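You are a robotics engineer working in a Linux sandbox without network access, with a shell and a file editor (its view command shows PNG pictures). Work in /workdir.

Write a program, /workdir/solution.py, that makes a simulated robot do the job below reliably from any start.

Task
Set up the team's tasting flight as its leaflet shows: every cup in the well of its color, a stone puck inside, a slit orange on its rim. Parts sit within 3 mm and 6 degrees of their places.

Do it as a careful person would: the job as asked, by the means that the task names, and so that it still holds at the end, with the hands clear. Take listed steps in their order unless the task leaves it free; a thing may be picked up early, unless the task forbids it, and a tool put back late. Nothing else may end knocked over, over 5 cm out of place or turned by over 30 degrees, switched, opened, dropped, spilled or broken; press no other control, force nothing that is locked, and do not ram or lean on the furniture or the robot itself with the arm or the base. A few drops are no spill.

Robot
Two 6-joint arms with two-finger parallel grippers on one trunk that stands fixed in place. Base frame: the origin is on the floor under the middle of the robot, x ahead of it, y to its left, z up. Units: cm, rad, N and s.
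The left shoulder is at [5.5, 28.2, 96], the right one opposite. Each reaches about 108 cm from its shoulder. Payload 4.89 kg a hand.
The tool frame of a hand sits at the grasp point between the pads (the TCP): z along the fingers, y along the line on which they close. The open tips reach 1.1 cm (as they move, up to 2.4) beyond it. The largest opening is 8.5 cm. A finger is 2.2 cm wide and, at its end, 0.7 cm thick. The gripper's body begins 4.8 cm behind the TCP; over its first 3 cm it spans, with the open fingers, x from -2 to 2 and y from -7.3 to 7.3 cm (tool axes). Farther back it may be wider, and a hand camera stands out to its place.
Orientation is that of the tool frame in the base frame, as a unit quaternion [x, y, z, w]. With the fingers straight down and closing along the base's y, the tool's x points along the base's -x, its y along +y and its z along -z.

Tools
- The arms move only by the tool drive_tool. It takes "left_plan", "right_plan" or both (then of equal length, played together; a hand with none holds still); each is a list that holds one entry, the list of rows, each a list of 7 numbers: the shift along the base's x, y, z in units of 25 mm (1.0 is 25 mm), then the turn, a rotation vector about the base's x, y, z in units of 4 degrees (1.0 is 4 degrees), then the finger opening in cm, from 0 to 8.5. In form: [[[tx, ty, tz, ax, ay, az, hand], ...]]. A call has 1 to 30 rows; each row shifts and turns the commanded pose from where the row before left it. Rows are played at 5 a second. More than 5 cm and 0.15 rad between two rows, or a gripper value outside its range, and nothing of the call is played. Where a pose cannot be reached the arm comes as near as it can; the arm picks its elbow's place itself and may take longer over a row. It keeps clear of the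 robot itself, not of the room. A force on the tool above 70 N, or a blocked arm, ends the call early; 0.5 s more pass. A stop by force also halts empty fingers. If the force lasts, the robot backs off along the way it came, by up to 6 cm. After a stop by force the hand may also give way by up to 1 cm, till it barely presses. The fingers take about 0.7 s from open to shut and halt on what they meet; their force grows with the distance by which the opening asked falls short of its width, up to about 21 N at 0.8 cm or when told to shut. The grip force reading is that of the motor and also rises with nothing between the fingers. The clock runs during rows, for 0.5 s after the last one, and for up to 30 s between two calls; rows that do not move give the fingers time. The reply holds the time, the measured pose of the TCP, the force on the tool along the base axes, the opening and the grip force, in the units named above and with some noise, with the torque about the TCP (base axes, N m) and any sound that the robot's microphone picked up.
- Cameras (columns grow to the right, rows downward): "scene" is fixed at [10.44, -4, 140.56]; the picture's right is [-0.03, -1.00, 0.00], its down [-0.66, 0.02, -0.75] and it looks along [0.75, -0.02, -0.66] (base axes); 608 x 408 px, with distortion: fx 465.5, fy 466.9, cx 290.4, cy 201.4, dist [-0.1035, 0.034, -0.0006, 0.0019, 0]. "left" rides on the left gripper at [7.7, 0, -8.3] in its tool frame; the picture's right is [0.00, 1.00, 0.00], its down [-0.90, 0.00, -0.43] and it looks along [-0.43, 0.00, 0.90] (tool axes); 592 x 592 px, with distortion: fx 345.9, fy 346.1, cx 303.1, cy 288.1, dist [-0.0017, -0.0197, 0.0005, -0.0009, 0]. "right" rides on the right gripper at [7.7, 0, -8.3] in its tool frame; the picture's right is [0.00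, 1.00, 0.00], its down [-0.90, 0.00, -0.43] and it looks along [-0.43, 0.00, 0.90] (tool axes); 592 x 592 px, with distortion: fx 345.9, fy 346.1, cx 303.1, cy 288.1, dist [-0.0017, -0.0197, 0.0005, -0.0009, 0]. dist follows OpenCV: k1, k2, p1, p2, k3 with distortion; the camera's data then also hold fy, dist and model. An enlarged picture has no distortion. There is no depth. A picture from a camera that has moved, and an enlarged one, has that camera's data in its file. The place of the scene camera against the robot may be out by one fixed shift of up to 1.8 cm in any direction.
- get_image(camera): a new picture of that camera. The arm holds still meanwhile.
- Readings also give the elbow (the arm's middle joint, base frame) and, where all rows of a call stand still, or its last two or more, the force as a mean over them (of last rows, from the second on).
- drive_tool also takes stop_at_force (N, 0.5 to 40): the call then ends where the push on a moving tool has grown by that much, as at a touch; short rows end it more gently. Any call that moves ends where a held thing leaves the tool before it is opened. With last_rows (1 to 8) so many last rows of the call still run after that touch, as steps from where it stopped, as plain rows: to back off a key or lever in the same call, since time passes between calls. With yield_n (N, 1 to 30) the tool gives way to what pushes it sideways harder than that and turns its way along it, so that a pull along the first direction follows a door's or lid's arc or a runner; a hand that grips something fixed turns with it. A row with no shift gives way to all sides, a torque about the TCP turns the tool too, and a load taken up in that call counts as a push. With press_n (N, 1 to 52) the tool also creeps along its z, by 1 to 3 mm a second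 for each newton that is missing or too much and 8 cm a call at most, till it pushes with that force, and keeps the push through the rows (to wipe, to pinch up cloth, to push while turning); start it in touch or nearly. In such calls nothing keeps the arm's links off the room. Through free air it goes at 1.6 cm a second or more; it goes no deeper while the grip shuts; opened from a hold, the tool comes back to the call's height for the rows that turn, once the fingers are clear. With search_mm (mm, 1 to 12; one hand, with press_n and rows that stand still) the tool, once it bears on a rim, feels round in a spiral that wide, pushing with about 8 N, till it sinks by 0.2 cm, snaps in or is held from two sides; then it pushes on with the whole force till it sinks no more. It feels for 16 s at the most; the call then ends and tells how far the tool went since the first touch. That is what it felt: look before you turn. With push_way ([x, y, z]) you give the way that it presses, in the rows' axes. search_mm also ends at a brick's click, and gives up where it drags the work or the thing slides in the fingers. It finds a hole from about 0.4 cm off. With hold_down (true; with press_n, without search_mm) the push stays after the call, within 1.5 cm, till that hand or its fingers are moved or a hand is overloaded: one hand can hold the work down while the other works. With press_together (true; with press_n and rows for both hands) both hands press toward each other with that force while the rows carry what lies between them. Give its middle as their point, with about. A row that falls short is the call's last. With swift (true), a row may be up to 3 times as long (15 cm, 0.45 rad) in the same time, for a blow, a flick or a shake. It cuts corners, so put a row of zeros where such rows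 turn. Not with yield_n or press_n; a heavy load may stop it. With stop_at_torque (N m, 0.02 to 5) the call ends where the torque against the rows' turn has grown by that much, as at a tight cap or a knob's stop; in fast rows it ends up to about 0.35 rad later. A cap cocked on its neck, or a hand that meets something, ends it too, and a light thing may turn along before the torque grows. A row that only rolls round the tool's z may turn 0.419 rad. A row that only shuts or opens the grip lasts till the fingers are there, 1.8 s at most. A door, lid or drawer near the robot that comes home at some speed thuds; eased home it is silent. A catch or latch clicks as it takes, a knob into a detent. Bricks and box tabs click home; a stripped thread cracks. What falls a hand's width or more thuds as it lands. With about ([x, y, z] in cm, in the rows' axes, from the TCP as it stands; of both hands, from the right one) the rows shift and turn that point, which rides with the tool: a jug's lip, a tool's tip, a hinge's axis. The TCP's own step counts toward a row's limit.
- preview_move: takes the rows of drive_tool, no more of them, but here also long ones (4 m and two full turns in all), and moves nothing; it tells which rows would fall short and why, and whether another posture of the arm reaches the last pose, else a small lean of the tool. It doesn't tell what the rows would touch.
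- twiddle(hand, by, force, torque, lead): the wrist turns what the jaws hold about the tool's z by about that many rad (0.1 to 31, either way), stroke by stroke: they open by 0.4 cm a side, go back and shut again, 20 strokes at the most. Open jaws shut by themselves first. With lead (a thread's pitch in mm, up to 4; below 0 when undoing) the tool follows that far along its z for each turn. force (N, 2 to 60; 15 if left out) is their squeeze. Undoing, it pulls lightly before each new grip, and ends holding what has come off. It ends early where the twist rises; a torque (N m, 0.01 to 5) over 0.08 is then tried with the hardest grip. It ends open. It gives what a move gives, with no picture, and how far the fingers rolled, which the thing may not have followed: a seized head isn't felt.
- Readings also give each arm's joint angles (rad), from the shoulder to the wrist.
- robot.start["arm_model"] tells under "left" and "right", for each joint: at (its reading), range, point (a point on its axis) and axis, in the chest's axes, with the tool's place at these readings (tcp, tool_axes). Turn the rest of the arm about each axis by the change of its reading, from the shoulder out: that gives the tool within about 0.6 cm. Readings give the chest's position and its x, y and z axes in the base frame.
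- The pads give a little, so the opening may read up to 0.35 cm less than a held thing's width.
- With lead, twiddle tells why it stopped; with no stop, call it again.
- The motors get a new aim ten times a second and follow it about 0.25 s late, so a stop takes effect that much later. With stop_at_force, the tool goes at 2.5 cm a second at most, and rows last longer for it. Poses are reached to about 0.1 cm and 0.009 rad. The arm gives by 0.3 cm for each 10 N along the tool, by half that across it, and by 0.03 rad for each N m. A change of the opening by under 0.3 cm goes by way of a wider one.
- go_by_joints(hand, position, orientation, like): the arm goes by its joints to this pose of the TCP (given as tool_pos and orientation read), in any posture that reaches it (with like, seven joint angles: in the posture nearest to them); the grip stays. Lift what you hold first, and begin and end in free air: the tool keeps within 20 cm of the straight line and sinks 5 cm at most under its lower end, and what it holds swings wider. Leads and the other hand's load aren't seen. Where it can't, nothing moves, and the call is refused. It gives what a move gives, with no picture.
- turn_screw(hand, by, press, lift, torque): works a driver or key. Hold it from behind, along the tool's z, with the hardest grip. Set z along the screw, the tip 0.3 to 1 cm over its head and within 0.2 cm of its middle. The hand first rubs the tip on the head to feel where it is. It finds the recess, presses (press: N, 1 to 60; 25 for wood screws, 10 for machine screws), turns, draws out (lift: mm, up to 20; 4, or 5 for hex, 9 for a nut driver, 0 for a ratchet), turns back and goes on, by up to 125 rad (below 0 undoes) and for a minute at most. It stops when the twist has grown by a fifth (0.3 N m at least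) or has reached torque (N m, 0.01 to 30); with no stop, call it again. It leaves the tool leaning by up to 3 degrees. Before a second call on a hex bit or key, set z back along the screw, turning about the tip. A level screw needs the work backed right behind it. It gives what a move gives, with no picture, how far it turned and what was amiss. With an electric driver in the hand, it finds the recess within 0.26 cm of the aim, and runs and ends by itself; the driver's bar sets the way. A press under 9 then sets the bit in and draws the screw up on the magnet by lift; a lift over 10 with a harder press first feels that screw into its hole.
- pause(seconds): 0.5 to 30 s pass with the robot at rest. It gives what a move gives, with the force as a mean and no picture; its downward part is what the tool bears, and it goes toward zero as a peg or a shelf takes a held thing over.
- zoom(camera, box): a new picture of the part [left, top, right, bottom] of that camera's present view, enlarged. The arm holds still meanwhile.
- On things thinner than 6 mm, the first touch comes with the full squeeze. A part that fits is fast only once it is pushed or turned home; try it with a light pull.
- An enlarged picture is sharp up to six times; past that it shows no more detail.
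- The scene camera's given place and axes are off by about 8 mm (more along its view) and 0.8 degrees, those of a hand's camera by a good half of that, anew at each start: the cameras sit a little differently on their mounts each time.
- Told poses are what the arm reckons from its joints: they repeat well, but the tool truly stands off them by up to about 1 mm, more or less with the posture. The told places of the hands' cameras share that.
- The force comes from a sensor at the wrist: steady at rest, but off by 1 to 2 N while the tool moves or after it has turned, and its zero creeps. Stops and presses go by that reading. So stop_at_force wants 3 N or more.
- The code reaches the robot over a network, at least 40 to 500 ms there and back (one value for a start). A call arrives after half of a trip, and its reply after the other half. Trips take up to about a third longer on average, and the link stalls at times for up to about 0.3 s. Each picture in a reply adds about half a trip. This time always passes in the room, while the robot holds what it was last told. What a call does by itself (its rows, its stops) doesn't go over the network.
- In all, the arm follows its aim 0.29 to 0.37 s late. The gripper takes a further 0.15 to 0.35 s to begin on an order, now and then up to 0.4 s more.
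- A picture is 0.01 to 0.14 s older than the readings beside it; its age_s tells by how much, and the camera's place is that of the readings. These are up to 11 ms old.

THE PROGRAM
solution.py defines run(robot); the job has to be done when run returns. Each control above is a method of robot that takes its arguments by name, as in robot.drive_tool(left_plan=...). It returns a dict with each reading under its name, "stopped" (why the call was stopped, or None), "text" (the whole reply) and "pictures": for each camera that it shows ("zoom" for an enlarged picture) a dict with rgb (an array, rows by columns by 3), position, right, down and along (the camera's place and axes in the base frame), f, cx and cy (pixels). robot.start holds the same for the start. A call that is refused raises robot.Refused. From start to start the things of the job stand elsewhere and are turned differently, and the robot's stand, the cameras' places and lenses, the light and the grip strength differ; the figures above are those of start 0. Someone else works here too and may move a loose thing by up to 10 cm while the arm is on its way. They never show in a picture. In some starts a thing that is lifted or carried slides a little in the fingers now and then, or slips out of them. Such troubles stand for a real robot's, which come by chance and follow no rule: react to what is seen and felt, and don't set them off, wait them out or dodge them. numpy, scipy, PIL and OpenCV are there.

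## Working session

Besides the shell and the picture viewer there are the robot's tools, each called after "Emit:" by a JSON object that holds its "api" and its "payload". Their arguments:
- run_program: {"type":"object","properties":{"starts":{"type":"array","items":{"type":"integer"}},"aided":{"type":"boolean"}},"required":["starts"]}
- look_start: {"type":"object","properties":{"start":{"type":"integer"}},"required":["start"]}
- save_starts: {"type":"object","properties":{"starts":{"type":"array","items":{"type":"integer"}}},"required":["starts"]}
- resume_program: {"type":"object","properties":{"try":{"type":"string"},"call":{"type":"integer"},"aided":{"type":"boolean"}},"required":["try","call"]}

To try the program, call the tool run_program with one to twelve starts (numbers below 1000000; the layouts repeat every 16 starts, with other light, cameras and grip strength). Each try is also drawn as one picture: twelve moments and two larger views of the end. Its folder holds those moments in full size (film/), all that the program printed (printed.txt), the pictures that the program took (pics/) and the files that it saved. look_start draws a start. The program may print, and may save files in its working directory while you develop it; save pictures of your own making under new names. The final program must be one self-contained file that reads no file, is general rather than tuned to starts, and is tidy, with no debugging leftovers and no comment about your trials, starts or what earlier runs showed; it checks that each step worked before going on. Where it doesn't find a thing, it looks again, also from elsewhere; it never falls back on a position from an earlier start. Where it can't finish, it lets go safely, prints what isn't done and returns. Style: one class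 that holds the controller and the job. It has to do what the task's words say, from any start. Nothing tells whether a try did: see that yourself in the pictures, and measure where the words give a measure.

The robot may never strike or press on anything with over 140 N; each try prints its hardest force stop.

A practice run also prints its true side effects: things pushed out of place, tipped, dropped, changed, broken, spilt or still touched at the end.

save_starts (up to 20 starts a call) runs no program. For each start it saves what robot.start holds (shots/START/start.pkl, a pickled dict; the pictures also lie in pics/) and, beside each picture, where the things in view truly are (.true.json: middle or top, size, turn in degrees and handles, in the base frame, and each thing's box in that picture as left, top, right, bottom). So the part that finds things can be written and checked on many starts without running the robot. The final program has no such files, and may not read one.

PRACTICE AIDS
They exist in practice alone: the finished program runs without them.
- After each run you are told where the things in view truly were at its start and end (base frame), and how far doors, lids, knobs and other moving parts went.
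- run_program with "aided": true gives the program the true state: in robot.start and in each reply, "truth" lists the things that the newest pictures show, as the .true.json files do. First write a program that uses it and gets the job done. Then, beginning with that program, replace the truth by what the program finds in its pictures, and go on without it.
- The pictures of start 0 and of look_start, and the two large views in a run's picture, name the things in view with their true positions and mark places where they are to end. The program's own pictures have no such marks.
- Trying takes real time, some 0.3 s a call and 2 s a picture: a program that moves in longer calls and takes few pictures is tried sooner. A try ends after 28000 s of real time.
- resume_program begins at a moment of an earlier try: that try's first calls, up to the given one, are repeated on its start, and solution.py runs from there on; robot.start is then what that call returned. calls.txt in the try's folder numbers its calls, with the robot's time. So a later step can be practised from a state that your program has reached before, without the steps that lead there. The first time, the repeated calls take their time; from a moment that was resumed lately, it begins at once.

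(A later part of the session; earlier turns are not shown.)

```bash
cd /workdir; ls; ls dev | head -120; wc -l dev/p*.py; cat dev/mk.sh dev/final.py
```

```text
cams.py
dev
pics
runs
shots
solution.py
start0
b_dropall.py
b_drops.py
b_err.py
b_fall.py
b_full.py
b_right.py
b_topple.py
common.py
ed.py
final.py
lib0.py
lib1.py
m1.py
mk.sh
mkb.sh
mkres.py
mont.py
old_p2.txt
old_p3.txt
p0_head.py
p1_ctrl.py
p2_see.py
p3_job.py
t1.py
t10.py
t11.py
t12.py
t13.py
t14.py
t15.py
t16.py
t17.py
t18.py
t19.py
t2.py
t20.py
t21.py
t22.py
t23.py
t3.py
t30.py
t31.py
t32.py
t33.py
t34.py
t35.py
t36.py
t37.py
t38.py
t39.py
t4.py
t40.py
t41.py
t42.py
t43.py
t44.py
t45.py
t46.py
t47.py
t48.py
t49.py
t5.py
t50.py
t51.py
t52.py
t53.py
t6.py
t60.py
t61.py
t62.py
t63.py
t64.py
t65.py
t66.py
t67.py
t68.py
t69.py
t7.py
t70.py
t71.py
t72.py
t73.py
t74.py
t75.py
t76.py
t77.py
t78.py
t79.py
t8.py
t80.py
t81.py
t9.py
t_board.py
t_board2.py
x_base.py
x_collect.py
x_dev.py
x_drop.py
x_drop_body.py
x_res.py
x_seat.py
x_seat_body.py
x_tmp.py
  526 dev/p0_head.py
  342 dev/p1_ctrl.py
  214 dev/p2_see.py
  590 dev/p3_job.py
 1672 total
#!/bin/sh
cd /workdir && cat dev/p[0-9]_*.py dev/${1:-x_dev}.py > solution.py && python3 -c "import ast;ast.parse(open('/workdir/solution.py').read())" && wc -l solution.py
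"""builds the clean solution.py"""
import re,glob,ast
s=''.join(open(f).read() for f in sorted(glob.glob('/workdir/dev/p[0-9]_*.py')))
s=re.sub(r'\n    def log\(self, \*a\):\n        pass\n','',s)
s=re.sub(r'(?m)^ *self\.log\(.*\n','',s)
s=s.rstrip()+'\n\n\ndef run(robot):\n    TastingFlight(robot).work()\n'
ast.parse(s); assert '.log(' not in s
open('/workdir/solution.py','w').write(s); print(len(s.splitlines()),'lines; longest',max(map(len,s.splitlines())))
```

```bash
cd /workdir; cat dev/p0_head.py
```

```text
"""Set up the tasting flight as its leaflet shows: cups, then pucks, then oranges.

Lengths are in cm and angles in degrees. A pose of a hand is [x, y, z, yaw, lean]:
the tool points down, is leant about its closing axis (above zero: away from its
camera's side) and is then turned about the vertical. The board's frame has its
origin in the middle well and its x toward the blade.
"""
import collections
import itertools
from types import SimpleNamespace

import cv2
import numpy as np
from scipy.optimize import least_squares, linear_sum_assignment
from scipy.spatial.transform import Rotation

HANDS = ("left", "right")
OPEN = 8.5
ROUNDS = 24  # of surveying and building, at the most
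PATIENCE = 9  # so many rounds in a row may fail at one step; one that finds nothing to do counts three times
STRAIGHT = 2.4  # so far above a part's place the hand moves only up and down
CAMERA = np.array([7.7, 0.0, -8.3])
CAMERA_AXIS = np.array([-0.43, 0.0, 0.903])

# The kit. HUES gives the middle and half the range of each color's hue, in the order of the wells.
HUES = {"red": (5, 4), "yellow": (49, 4), "green": (118, 30), "pink": (320, 28), "blue": (218, 14)}
TABLE = 74.0
BOARD_TOP, WELL_FLOOR, WELL_PITCH = 1.8, 0.9, 8.4
CUP_RADIUS, CUP_HEIGHT, CUP_FLOOR, RIM_MIDDLE = 2.6, 5.6, 1.4, 2.475
PUCK_RADIUS, PUCK_HEIGHT = 1.5, 1.6
ORANGE_RADIUS, ORANGE_THICK, SLIT_DEPTH = 2.7, 0.7, 1.5
RACK_TOP, RACK_FLOOR, RACK_PITCH = 1.2, 0.5, 4.4
ORANGE_BEARING = 55.0
LEAFLET_LEAN = 25.0

# A map of the table in the board's frame.
MAP_CELL = 0.4
MAP_X, MAP_Y = np.arange(-52, 52, MAP_CELL), np.arange(-24, 42, MAP_CELL)


def turn(axis, degrees):
    """Rotation matrices about the axis 0, 1 or 2."""
    angle = np.radians(np.asarray(degrees, float))
    i, j = (axis + 1) % 3, (axis + 2) % 3
    matrix = np.zeros(angle.shape + (3, 3))
    matrix[..., axis, axis] = 1
    matrix[..., i, i] = matrix[..., j, j] = np.cos(angle)
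    matrix[..., j, i], matrix[..., i, j] = np.sin(angle), -np.sin(angle)
    return matrix


def upright(pose):
    """Axes of a thing with this pose that stands upright at zero lean."""
    return turn(2, pose[..., 3]) @ turn(1, -pose[..., 4])


def tool_axes(pose):
    return upright(pose) * [-1, 1, -1]


def wrap(degrees, period=360):
    return (degrees + period / 2) % period - period / 2


def bearing(vector):
    return np.degrees(np.arctan2(vector[..., 1], vector[..., 0]))


def tip_reach(opening):
    """How far the finger tips stand beyond the TCP."""
    return np.sqrt(5.7 ** 2 - (opening / 2 - 0.6) ** 2) - 3.28


def hand_balls(opening):
    """Balls (x, y, z, radius) in the tool frame that cover fingers, gripper and camera."""
    tip, half = tip_reach(opening), opening / 2
    balls = [(7.7, 0, -9.5, 2.8), (4.5, 0, -11, 2.5), (-5.5, 0, -13, 3.2), (0, 0, -7.2, 2.4)]
    balls += [(0, 0, z, 4.4) for z in (-10.5, -14, -18, -22, -26)]
    for side in (-1, 1):
        balls += [(x, side * (half + 0.35), tip - z, 0.4) for x in (-0.75, 0, 0.75) for z in (0.4, 1.4)]
        balls += [(x, side * (half + 0.75), tip - z, 0.65) for x in (-0.45, 0.45) for z in (1.45, 2.6)]
        balls += [(0, side * (half + 1.0), tip - 4.6, 1.5), (0, side * (half / 2 + 3.2), -6.8, 2.1),
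                  (0, side * 3.0, -6.8, 2.1)]
    return np.array(balls)


def prism(middle, half, yaw=0.0, rounding=0.0, axes=None):
    """An obstacle: a box whose outline in its own xy plane is widened by the rounding."""
    return np.asarray(middle, float), turn(2, yaw) if axes is None else axes, np.asarray(half, float), rounding


def prism_distance(shape, points):
    middle, axes, half, rounding = shape
    beyond = np.abs((points - middle) @ axes) - half
    across = np.hypot(np.maximum(beyond[..., 0], 0), np.maximum(beyond[..., 1], 0)) - rounding
    across += np.minimum(np.maximum(beyond[..., 0], beyond[..., 1]), 0)
    above = beyond[..., 2]
    return np.hypot(np.maximum(across, 0), np.maximum(above, 0)) + np.minimum(np.maximum(across, above), 0)


def board_shapes(place, yaw):
    """The board's tray, handle and blade, given a function that places board coordinates."""
    return [prism(place(1.5, -0.4), [23.5, 4.1, BOARD_TOP], yaw), prism(place(-27, -0.4), [6, 1.6, BOARD_TOP], yaw),
            prism(place(29, 3.5), [7.5, 3.8, BOARD_TOP + 0.1], yaw + 42)]


ON_BOARD = np.min([prism_distance(shape, np.stack(np.broadcast_arrays(MAP_X, MAP_Y[:, None], 0), -1))
                   for shape in board_shapes(lambda x, y: [x, y, 0], 0)], axis=0) < 0.3


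def project(view, points):
    """Pixels of points in the base frame; NaN for those far out of the view."""
    local = (points - view.position) @ view.axes
    depth = np.where(local[..., 2] > 1, local[..., 2], np.nan)
    x, y = local[..., 0] / depth, local[..., 1] / depth
    k1, k2, p1, p2, k3 = view.dist
    r2 = x * x + y * y
    r2 = np.where(r2 < 1.8, r2, np.nan)
    gain = 1 + r2 * (k1 + r2 * (k2 + r2 * k3))
    return view.centre + view.focal * np.stack([x * gain + 2 * p1 * x * y + p2 * (r2 + 2 * x * x),
                                                y * gain + 2 * p2 * x * y + p1 * (r2 + 2 * y * y)], -1)


def sample(image, pixels):
    """The image's values at a 2-D array of pixels; zero outside of it."""
    return cv2.remap(np.float32(image), np.float32(np.nan_to_num(pixels, nan=-9)), None, cv2.INTER_LINEAR)


def hide(view, points):
    """Leave out of the view what a convex body with these corners covers."""
    local = (points - view.position) @ view.axes
    pixels = view.centre + view.focal * local[:, :2] / np.maximum(local[:, 2:], 0.5)
    cv2.fillConvexPoly(view.clear, cv2.convexHull(pixels.round().astype(np.int32)), 0)


def ring_mean(image, inner, outer, cell):
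    size = int(outer / cell)
    radius = np.hypot(*np.mgrid[-size:size + 1, -size:size + 1]) * cell
    kernel = ((radius >= inner) & (radius <= outer)).astype(np.float32)
    return cv2.filter2D(image, -1, kernel / kernel.sum())


def peaks(image, count, apart):
    """The (row, column, value) of the highest spots, at least `apart` cells from each other."""
    image, found = image.copy(), []
    for _ in range(count):
        row, column = np.unravel_index(image.argmax(), image.shape)
        found.append((row, column, image[row, column]))
        cv2.circle(image, (int(column), int(row)), int(apart), -9, -1)
    return found


def best_stamps(image, stamp, size, cell, angles, count):
    """Where the turned weights stamp(x, y) answer best to the image: a list of (answer, row, column, angle)."""
    ys, xs = np.mgrid[-size:size + cell / 2:cell, -size:size + cell / 2:cell]
    answers = []
    for angle in angles:
        c, s = turn(2, angle)[:2, 0]
        kernel = stamp(c * xs + s * ys, c * ys - s * xs).astype(np.float32)
        answers.append(cv2.filter2D(image.astype(np.float32), -1, kernel / kernel[kernel > 0].sum(),
                                    borderType=cv2.BORDER_CONSTANT))
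    answers = np.array(answers)
    return [(value, row, column, angles[answers[:, row, column].argmax()])
            for row, column, value in peaks(answers.max(0), count, 3 / cell)]


def hsv(view):
    return cv2.split(cv2.cvtColor(cv2.GaussianBlur(view.rgb, (0, 0), 0.8).astype(np.float32) / 255,
                                  cv2.COLOR_RGB2HSV))


def tints(view):
    """For each color of the kit, a picture of how well each pixel shows it."""
    if "tints" not in view.fields:
        hue, saturation, value = hsv(view)
        strength = np.clip(saturation * value / (value + 0.05) / 0.3, 0, 1)
        view.fields["tints"] = [np.float16(strength * np.exp(-(np.maximum(abs(wrap(hue - middle)) - half, 0) / 8) ** 2))
                                for middle, half in HUES.values()]
    return view.fields["tints"]


def edge_field(view, blur):
    """The color gradient's outer product (xx, xy, yy) at each pixel."""
    if blur not in view.fields:
        lab = cv2.cvtColor(view.rgb.astype(np.float32) / 255, cv2.COLOR_RGB2Lab) * np.float32([0.8, 1, 1])
        lab = cv2.GaussianBlur(lab, (0, 0), blur)
        gx, gy = (cv2.Scharr(lab, -1, k, 1 - k, scale=blur / 32) for k in (1, 0))
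        view.fields[blur] = np.dstack([(gx * gx).sum(2), (gx * gy).sum(2), (gy * gy).sum(2)])
    return view.fields[blur]


def circle(radius, z, count=48, eye=None, facing=0):
    """Points and tangents of a level circle; with facing, of its half toward (+1) or away from (-1) the eye."""
    angle = np.linspace(0, 2 * np.pi, count, endpoint=False)
    out = np.column_stack([np.cos(angle), np.sin(angle), np.zeros(count)])
    lines = np.hstack([out * radius + [0, 0, z], np.cross([0, 0, 1], out)])
    return lines[facing * (out @ eye - radius) > 0] if facing else lines


def segment(start, end, count):
    start, end = np.array(start, float), np.array(end, float)
    points = start + (np.arange(count)[:, None] + 0.5) / count * (end - start)
    return np.hstack([points, np.tile((end - start) / np.linalg.norm(end - start), (count, 1))])


def through(lines, eye, radius, z):
    """Which of the points are seen through a level round opening."""
    points = lines[:, :3]
    crossing = points + (eye - points) * ((z - points[:, 2:]) / (eye[2] - points[:, 2:]))
    return np.hypot(crossing[:, 0], crossing[:, 1]) < radius


def well_outline(eye):
    floor = circle(2.49, WELL_FLOOR, 96)
    return np.vstack([floor[through(floor, eye, 2.6, 1.6)], circle(2.64, 1.6, 64), circle(2.83, BOARD_TOP, 48)])


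def puck_outline(eye):
    return np.vstack([circle(1.48, 1.45, 64, eye, -1), circle(1.42, 1.5, 48, eye, 1), circle(1.48, 0, 48, eye, 1)])


def rim_outline(eye):
    return np.vstack([circle(2.57, CUP_HEIGHT - 0.02, 80), circle(2.31, CUP_HEIGHT - 0.02, 80),
                      circle(2.61, CUP_HEIGHT - 0.25, 48, eye, 1), circle(2.33, CUP_HEIGHT - 0.25, 32, eye, -1)])


def cup_outline(eye):
    floor = circle(2.3, CUP_FLOOR, 64)
    return np.vstack([rim_outline(eye), floor[through(floor, eye, 2.3, CUP_HEIGHT)], circle(2.61, CUP_FLOOR, 64),
                      circle(2.56, 0.05, 48, eye, 1)])


def drum_outline(eye, radius=PUCK_RADIUS - 0.02, height=PUCK_HEIGHT - 0.03):
    """A puck, or another solid drum on the z axis, from any side."""
    spread = np.degrees(np.arccos(min(radius / np.hypot(*eye[:2]), 1)))
    sides = radius * turn(2, bearing(eye) + np.array([-spread, spread]))[:, :, 0]
    return np.vstack([circle(radius, 0, 48, eye, eye[2] > 0), circle(radius, height, 48, eye, eye[2] < height)]
                     + [segment(side, side + [0, 0, height], 8) for side in sides])


def tumbled_outline(eye):
    """A cup from any side."""
    return np.vstack([drum_outline(eye, CUP_RADIUS, CUP_FLOOR), circle(2.57, CUP_HEIGHT - 0.1, 112)])


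def wheel_outline(eye, radius, thickness, low):
    """The two edges of a wheel on the y axis above the angle `low`, and its ends as seen from the eye."""
    toward = np.pi / 2 - np.arctan2(eye[0], eye[2])
    spread = np.arccos(min(radius / np.hypot(eye[0], eye[2]), 1))
    first, last = max(low, toward - spread), min(np.pi - low, toward + spread)
    lines = []
    for y in (-thickness / 2, thickness / 2):
        angle = np.linspace(*((low, np.pi - low) if eye[1] / y > 1 else (first, last)), 40)
        out = np.column_stack([np.cos(angle), np.zeros(40), np.sin(angle)])
        lines.append(np.hstack([out * radius + [0, y, 0], np.cross([0, 1, 0], out)]))
    for angle in (first, last):
        x, z = radius * np.cos(angle), radius * np.sin(angle)
        lines.append(segment([x, -0.43 * thickness, z], [x, 0.43 * thickness, z], 16))
    return np.vstack(lines)


def edgewise_outline(eye):
    """A puck that stands on its edge."""
    lift = np.array([0, 0, PUCK_RADIUS, 0, 0, 0])
    return wheel_outline(eye - lift[:3], PUCK_RADIUS - 0.02, PUCK_HEIGHT - 0.03, -np.pi / 2) + lift


def orange_outline(eye):
    return wheel_outline(eye, ORANGE_RADIUS, ORANGE_THICK, 0.0)


def racked_outline(eye):
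    return wheel_outline(eye, ORANGE_RADIUS, ORANGE_THICK, np.arcsin((RACK_TOP - RACK_FLOOR) / ORANGE_RADIUS))


def loose_outline(eye):
    """A whole orange, with its cut and its slit where a face of it shows."""
    if abs(eye[1]) < 0.2 * eye[2]:
        return orange_outline(eye)
    face = np.array([0, np.copysign(ORANGE_THICK / 2, eye[1]), 0, 0, 0, 0])
    arc = circle(ORANGE_RADIUS, 0, 72)[1:36, [0, 2, 1, 3, 5, 4]]
    cut = np.vstack([segment([0.3 * side, 0, 0], [2.6 * side, 0, 0], 10) for side in (-1, 1)])
    slit = np.vstack([segment([x, 0, 0.1], [x, 0, SLIT_DEPTH - 0.1], 6) for x in (-0.21, 0.21)])
    behind = np.vstack([arc[arc[:, :3] @ eye > ORANGE_RADIUS ** 2], cut[:len(cut) * bool(eye[2] < 0)]])
    return np.vstack([arc + face, cut + face, slit + face, behind - face])


def slice_outline(eye, outline=loose_outline):
    """An orange whose y runs along its cut, so that it leans over onto a face."""
    return outline(eye[[1, 0, 2]])[:, [1, 0, 2, 4, 3, 5]]


def slumped_outline(eye):
    """An orange that leans against a wall of its slot."""
    return slice_outline(eye, racked_outline)


def rack_outline(eye):
    """The rack's top, with its x along the slots, and the ends of the slots."""
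    corners = [(x, y, RACK_TOP) for x, y in ((-3.5, -11.5), (3.5, -11.5), (3.5, 11.5), (-3.5, 11.5))]
    lines = [segment(corners[k - 1], corners[k], 30 if k % 2 else 60) for k in range(4)]
    for y in (np.arange(5) - 2) * RACK_PITCH:
        side = y + np.sign(eye[1] - y) * 0.4
        lines.append(segment([-2.6, side, RACK_TOP], [2.6, side, RACK_TOP], 10))
    return np.vstack(lines)


def edge_response(view, lines, pose, poses, blur):
    """Edge strength across and along the lines for each of the poses near a pose, and whether each point is in view."""
    pixels = project(view, poses[:, None, :3] + lines[:, :3] @ upright(poses).transpose(0, 2, 1))
    start, end = (project(view, pose[:3] + (lines[:, :3] + step * lines[:, 3:]) @ upright(pose).T) for step in (0, 0.05))
    tx, ty = np.nan_to_num((end - start) / np.linalg.norm(end - start, axis=1, keepdims=True)).T
    xx, xy, yy = np.moveaxis(sample(edge_field(view, blur), pixels), 2, 0)
    across = np.maximum(xx * ty * ty - 2 * xy * tx * ty + yy * tx * tx, 0)
    return across, np.maximum(xx + yy - across, 0), sample(view.clear, pixels) > 0.99


def edge_scores(view, lines, pose, poses, blur):
    """How well the lines lie on edges at each of the poses; a point that is not in view counts as the mean."""
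    sums, counts = [], []
    for some in np.array_split(poses, 1 + len(poses) // 300):
        across, along, seen = edge_response(view, lines, pose, some, blur)
        sums.append(((across ** 0.25 - 0.5 * along ** 0.25) * seen).sum(1))
        counts.append(seen.sum(1))
    sums, counts = np.concatenate(sums), np.concatenate(counts)
    return sums + (len(lines) - counts) * sums.sum() / max(counts.sum(), 1)


def outline_shares(views, outline, pose):
    """The share of the outline's visible points that lie on an edge, and the share that is visible."""
    across, along, seen = np.concatenate([edge_response(
        view, outline((view.position - pose[:3]) @ upright(pose)), pose, pose[None], 1.0) for view in views], axis=2)
    return ((across > 6 * along + 0.5) * seen).sum() / max(seen.sum(), 1), seen.mean()


def fit_outline(views, outline, pose, spans):
    """The pose within the spans (along its own yaw's axes) at which the outline lies best on edges, and its shares."""
    pose, spans = np.array(pose, float), np.array(spans, float)
    scale = max(view.focal[0] / np.linalg.norm(view.position - pose[:3]) for view in views)
    free = np.count_nonzero(spans)
    fine = 1.5 / scale * np.array([1, 1, 1, 15, 15])
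    counts = np.minimum(np.ceil(spans / fine), (0, 60, 22, 8, 4, 3)[free]).astype(int)
    steps = spans / np.maximum(counts, 1)
    while True:
        blur = float(np.clip(np.round((steps / fine).max()), 1, 6))
        offsets = np.stack(np.meshgrid(*[np.arange(-n, n + 1) for n in counts], indexing="ij"), -1).reshape(-1, 5)
        poses = offsets * steps
        poses[:, :3] = poses[:, :3] @ turn(2, pose[3]).T
        poses += pose
        total = sum(edge_scores(view, outline((view.position - pose[:3]) @ upright(pose)), pose, poses, blur)
                    for view in views)
        pose = poses[np.argmax(total - 1e-6 * np.abs(offsets).sum(1))]
        if (steps / fine).max() < 0.08:
            return pose, *outline_shares(views, outline, pose)
        counts, steps = np.minimum(counts, 3 if free < 4 else 2), steps / 2


def edge_layers(view):
    """For each of eight directions, a picture of where a plain edge runs that way."""
    if "layers" not in view.fields:
        xx, xy, yy = cv2.split(edge_field(view, 1.0))
        layers = []
        for tx, ty in turn(2, np.arange(8) * 22.5)[:, :2, 0]:
            across = np.maximum(xx * ty * ty - 2 * xy * tx * ty + yy * tx * tx, 0)
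            plain = np.float32((across > 5 * (xx + yy - across)) * np.minimum(np.sqrt(across) / 2.5, 1))
            layers.append(cv2.dilate(plain, np.ones((3, 3))) * view.clear + 0.3 * (1 - view.clear))
        view.fields["layers"] = np.array(layers)
    return view.fields["layers"]


def scan_outline(views, outline, poses, span):
    """A quick, rough search among these poses and their level shifts by up to the span: (score, pose)."""
    steps = np.arange(-span, span, 0.2)
    shifts = np.array(list(itertools.product(steps, steps, [0], [0], [0])))
    scores = np.zeros((len(poses), len(shifts)))
    for view, (score, pose) in itertools.product(views, zip(scores, poses)):
        layers, axes = edge_layers(view), upright(pose)
        lines = outline((view.position - pose[:3]) @ axes)[::2]
        points = pose[:3] + lines[:, :3] @ axes.T
        pixels, middle = project(view, points), points.mean(0)
        directions = bearing(project(view, points + 0.05 * lines[:, 3:] @ axes.T) - pixels) / 22.5
        cells = np.nan_to_num([directions, pixels[:, 1], pixels[:, 0]]).round().astype(int)
        moves = np.nan_to_num(project(view, middle + shifts[:, :3]) - project(view, middle)).round().astype(int)
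        index = np.ravel_multi_index(cells, layers.shape, mode=("wrap", "clip", "clip"))
        score += layers.take(index + moves @ [[1], [layers.shape[2]]], mode="clip").mean(1)
    row, column = np.unravel_index(scores.argmax(), scores.shape)
    return scores[row, column] / len(views), poses[row] + shifts[column]


def warmth(view):
    """How much redder than blue each pixel is: high on wood, highest on oranges, near zero on stone and paper."""
    red, green, blue = cv2.split(cv2.GaussianBlur(view.rgb, (0, 0), 0.8).astype(np.float32))
    return (red - blue) / (red + blue + 12)


def stoniness(view):
    """One where a pixel is grey and not bright."""
    _, saturation, value = hsv(view)
    return np.float32((saturation * value < 0.08 + 0.17 * value) & (value < 0.7))


# For each kind of part: its step; its outline, standing and dropped; its shape (half length, half thickness, rounding,
# height); the opening that goes round it, the one that holds it and the one that lets it go; the leans of the hand
# that suit it; the angle from the tool's z at which the camera is to see it and its place; how far it can slide down
# the pads. Oranges are soft and are held gently. A slice is an orange that is pinched by its ends.
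KINDS = {
    "cup": SimpleNamespace(
        step="cup", outline=cup_outline, dropped=tumbled_outline, shape=(0, 0, CUP_RADIUS, CUP_HEIGHT),
        wide=8.5, tight=4.0, loose=6.9, leans=(0, 10, -10, 20, -20, -30, -38, -45, -52, 30, 38), sight=12, slide=3.2),
    "puck": SimpleNamespace(
        step="puck", outline=puck_outline, dropped=drum_outline, shape=(0, 0, PUCK_RADIUS, PUCK_HEIGHT),
        wide=5.4, tight=1.8, loose=4.2, leans=(0, 8, -8, 16, -16, 24, -24, -32), sight=12, slide=1.1),
    "orange": SimpleNamespace(
        step="orange", outline=orange_outline, dropped=loose_outline,
        shape=(ORANGE_RADIUS, ORANGE_THICK / 2, 0, ORANGE_RADIUS),
        wide=2.8, tight=0.35, loose=2.4, leans=(0, 6, -6, 12, -12, 18, -18, 24, -24), sight=4, slide=1.1),
    "slice": SimpleNamespace(
        step="orange", outline=slice_outline, dropped=slice_outline,
        shape=(ORANGE_THICK / 2, ORANGE_RADIUS, 0, ORANGE_RADIUS),
        wide=6.6, tight=5.05, loose=6.6, leans=(0, 38, 33, 43, -52, 90, -90, 75, -75, 60), sight=12, slide=2.6)}
STEPS = ("cup", "puck", "orange")
TIP_HEIGHT = 0.45
RIGHTED_HEIGHT = 1.5  # the fingers that stand a slice up reach at most so far below its cut
UP = np.array([0, 0, 1.0, 0, 0])


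def new_part(kind, pose, well=None, color=None):
    """A part of the kit; one that is in its place has the number of its well. Colors are numbered like the wells."""
    return SimpleNamespace(kind=kind, pose=np.array(pose, float), well=well, color=color, centred=False, fallen=False)


def alike_poses(kind, pose):
    """The poses in which a part looks the same as in this one."""
    turns = np.arange(0, 360, 10 if KINDS[kind].shape[2] else 180)
    turns = turns[np.abs(pose[4] * np.sin(np.radians(turns))) < 8]
    poses = pose + np.outer(turns, [0, 0, 0, 1, 0])
    poses[:, 4] *= np.cos(np.radians(turns))
    return poses


def resting_poses(kind):
    """The poses over the origin in which a dropped part may come to rest, on the table or on anything of the kit."""
    levels = TABLE + np.array([0, RACK_TOP / 2, RACK_TOP, BOARD_TOP, WELL_FLOOR + CUP_HEIGHT])
    _, _, radius, height = KINDS[kind].shape
    if kind == "orange":
        poses = [(z, yaw, lean) for z, lean in ((0, 0), (ORANGE_RADIUS, 180)) for yaw in range(0, 180, 6)]
    elif kind == "slice":
        poses = [(ORANGE_THICK / 2, yaw, 90) for yaw in range(0, 360, 8)]
    else:
        poses = [(radius * sine + height * max(-cosine, 0), yaw, lean) for lean in range(0, 106, 15)
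                 for cosine, sine in [turn(2, lean)[:2, 0]]
                 for yaw in np.linspace(0, 360, 1 + int(12 * radius * sine), endpoint=False)]
    return np.array([[0, 0, level + z, yaw, lean] for level in levels for z, yaw, lean in poses])


def width_of(kind):
    return 2 * sum(KINDS[kind].shape[1:3])


def planned_grip(kind, lean):
    """The pose of a part in the frame of the leaning hand that holds it upright."""
    corner = 1.1 * abs(np.sin(np.radians(lean)))
    if kind == "slice":
        over_middle = 0.12 + 1.1 * np.cos(np.radians(lean)) - ORANGE_THICK / 2
        tips = [-np.sign(lean) * over_middle, 0, 0.3 - corner * (abs(lean) < 90)]
        return np.array([*([0, 0, -tip_reach(width_of(kind))] - turn(1, lean) @ tips), 0, -lean])
    height, bite = {"cup": (4.3, 2.06), "puck": (TIP_HEIGHT + 0.55 + corner, 0.55),
                    "orange": (SLIT_DEPTH + 0.75, 0.5)}[kind]
    return np.array([*([0, 0, bite - tip_reach(width_of(kind))] - height * turn(1, lean)[:, 2]), 0, -lean])


def touch_grip(lean):
    """The pose, in the frame of the leaning hand, of the spot on a puck that its shut fingers press."""
    angle = np.radians(lean)
    tips = np.array([1.3 * np.tan(angle), 0, 1.1 * abs(np.sin(angle))])
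    return np.array([*([0, 0, -tip_reach(0)] - turn(1, lean) @ tips), 0, -lean])


def grip_of(hand_pose, pose):
    return np.concatenate([(pose[:3] - hand_pose[:3]) @ upright(hand_pose), pose[3:] - hand_pose[3:]])


def carried(hand_pose, grip):
    """The pose of the part in a hand with this pose."""
    return np.concatenate([hand_pose[:3] + upright(hand_pose) @ grip[:3], hand_pose[3:] + grip[3:]])


def holding(poses, grip):
    """The poses of the hand that give the part these poses."""
    poses = np.array(poses, float)
    poses[..., 3:] -= grip[3:]
    poses[..., :3] -= upright(poses) @ grip[:3]
    return poses


def hull(kind, pose, margin):
    """Points on the surface of a part that has grown by the margin."""
    length, thickness, rounding, height = KINDS[kind].shape
    if rounding:
        points = np.vstack([circle(rounding + margin, z, 12)[:, :3] for z in (-margin, height + margin)])
    else:
        arc = circle(ORANGE_RADIUS + margin, 0, 16)[:9]
        points = np.vstack([arc[:, [0, 2, 1]] + [0, side * (ORANGE_THICK / 2 + margin), 0] for side in (-1, 1)])
        points = points if length > thickness else points[:, [1, 0, 2]]
    return pose[:3] + points @ upright(pose).T


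def middle_of(part):
    return hull(part.kind, part.pose, 0).mean(0)


def held_balls(kind, grip):
    """Balls in the tool frame that outline a held part."""
    points = hull(kind, grip, -0.3)
    return np.column_stack([points * [-1, 1, -1], np.full(len(points), 0.3)])


def shape_of(part):
    length, thickness, rounding, height = KINDS[part.kind].shape
    axes = upright(part.pose)
    return prism(part.pose[:3] + axes[:, 2] * height / 2, [length, thickness, height / 2], rounding=rounding, axes=axes)


class Trouble(Exception):
    """A step did not work out."""
```

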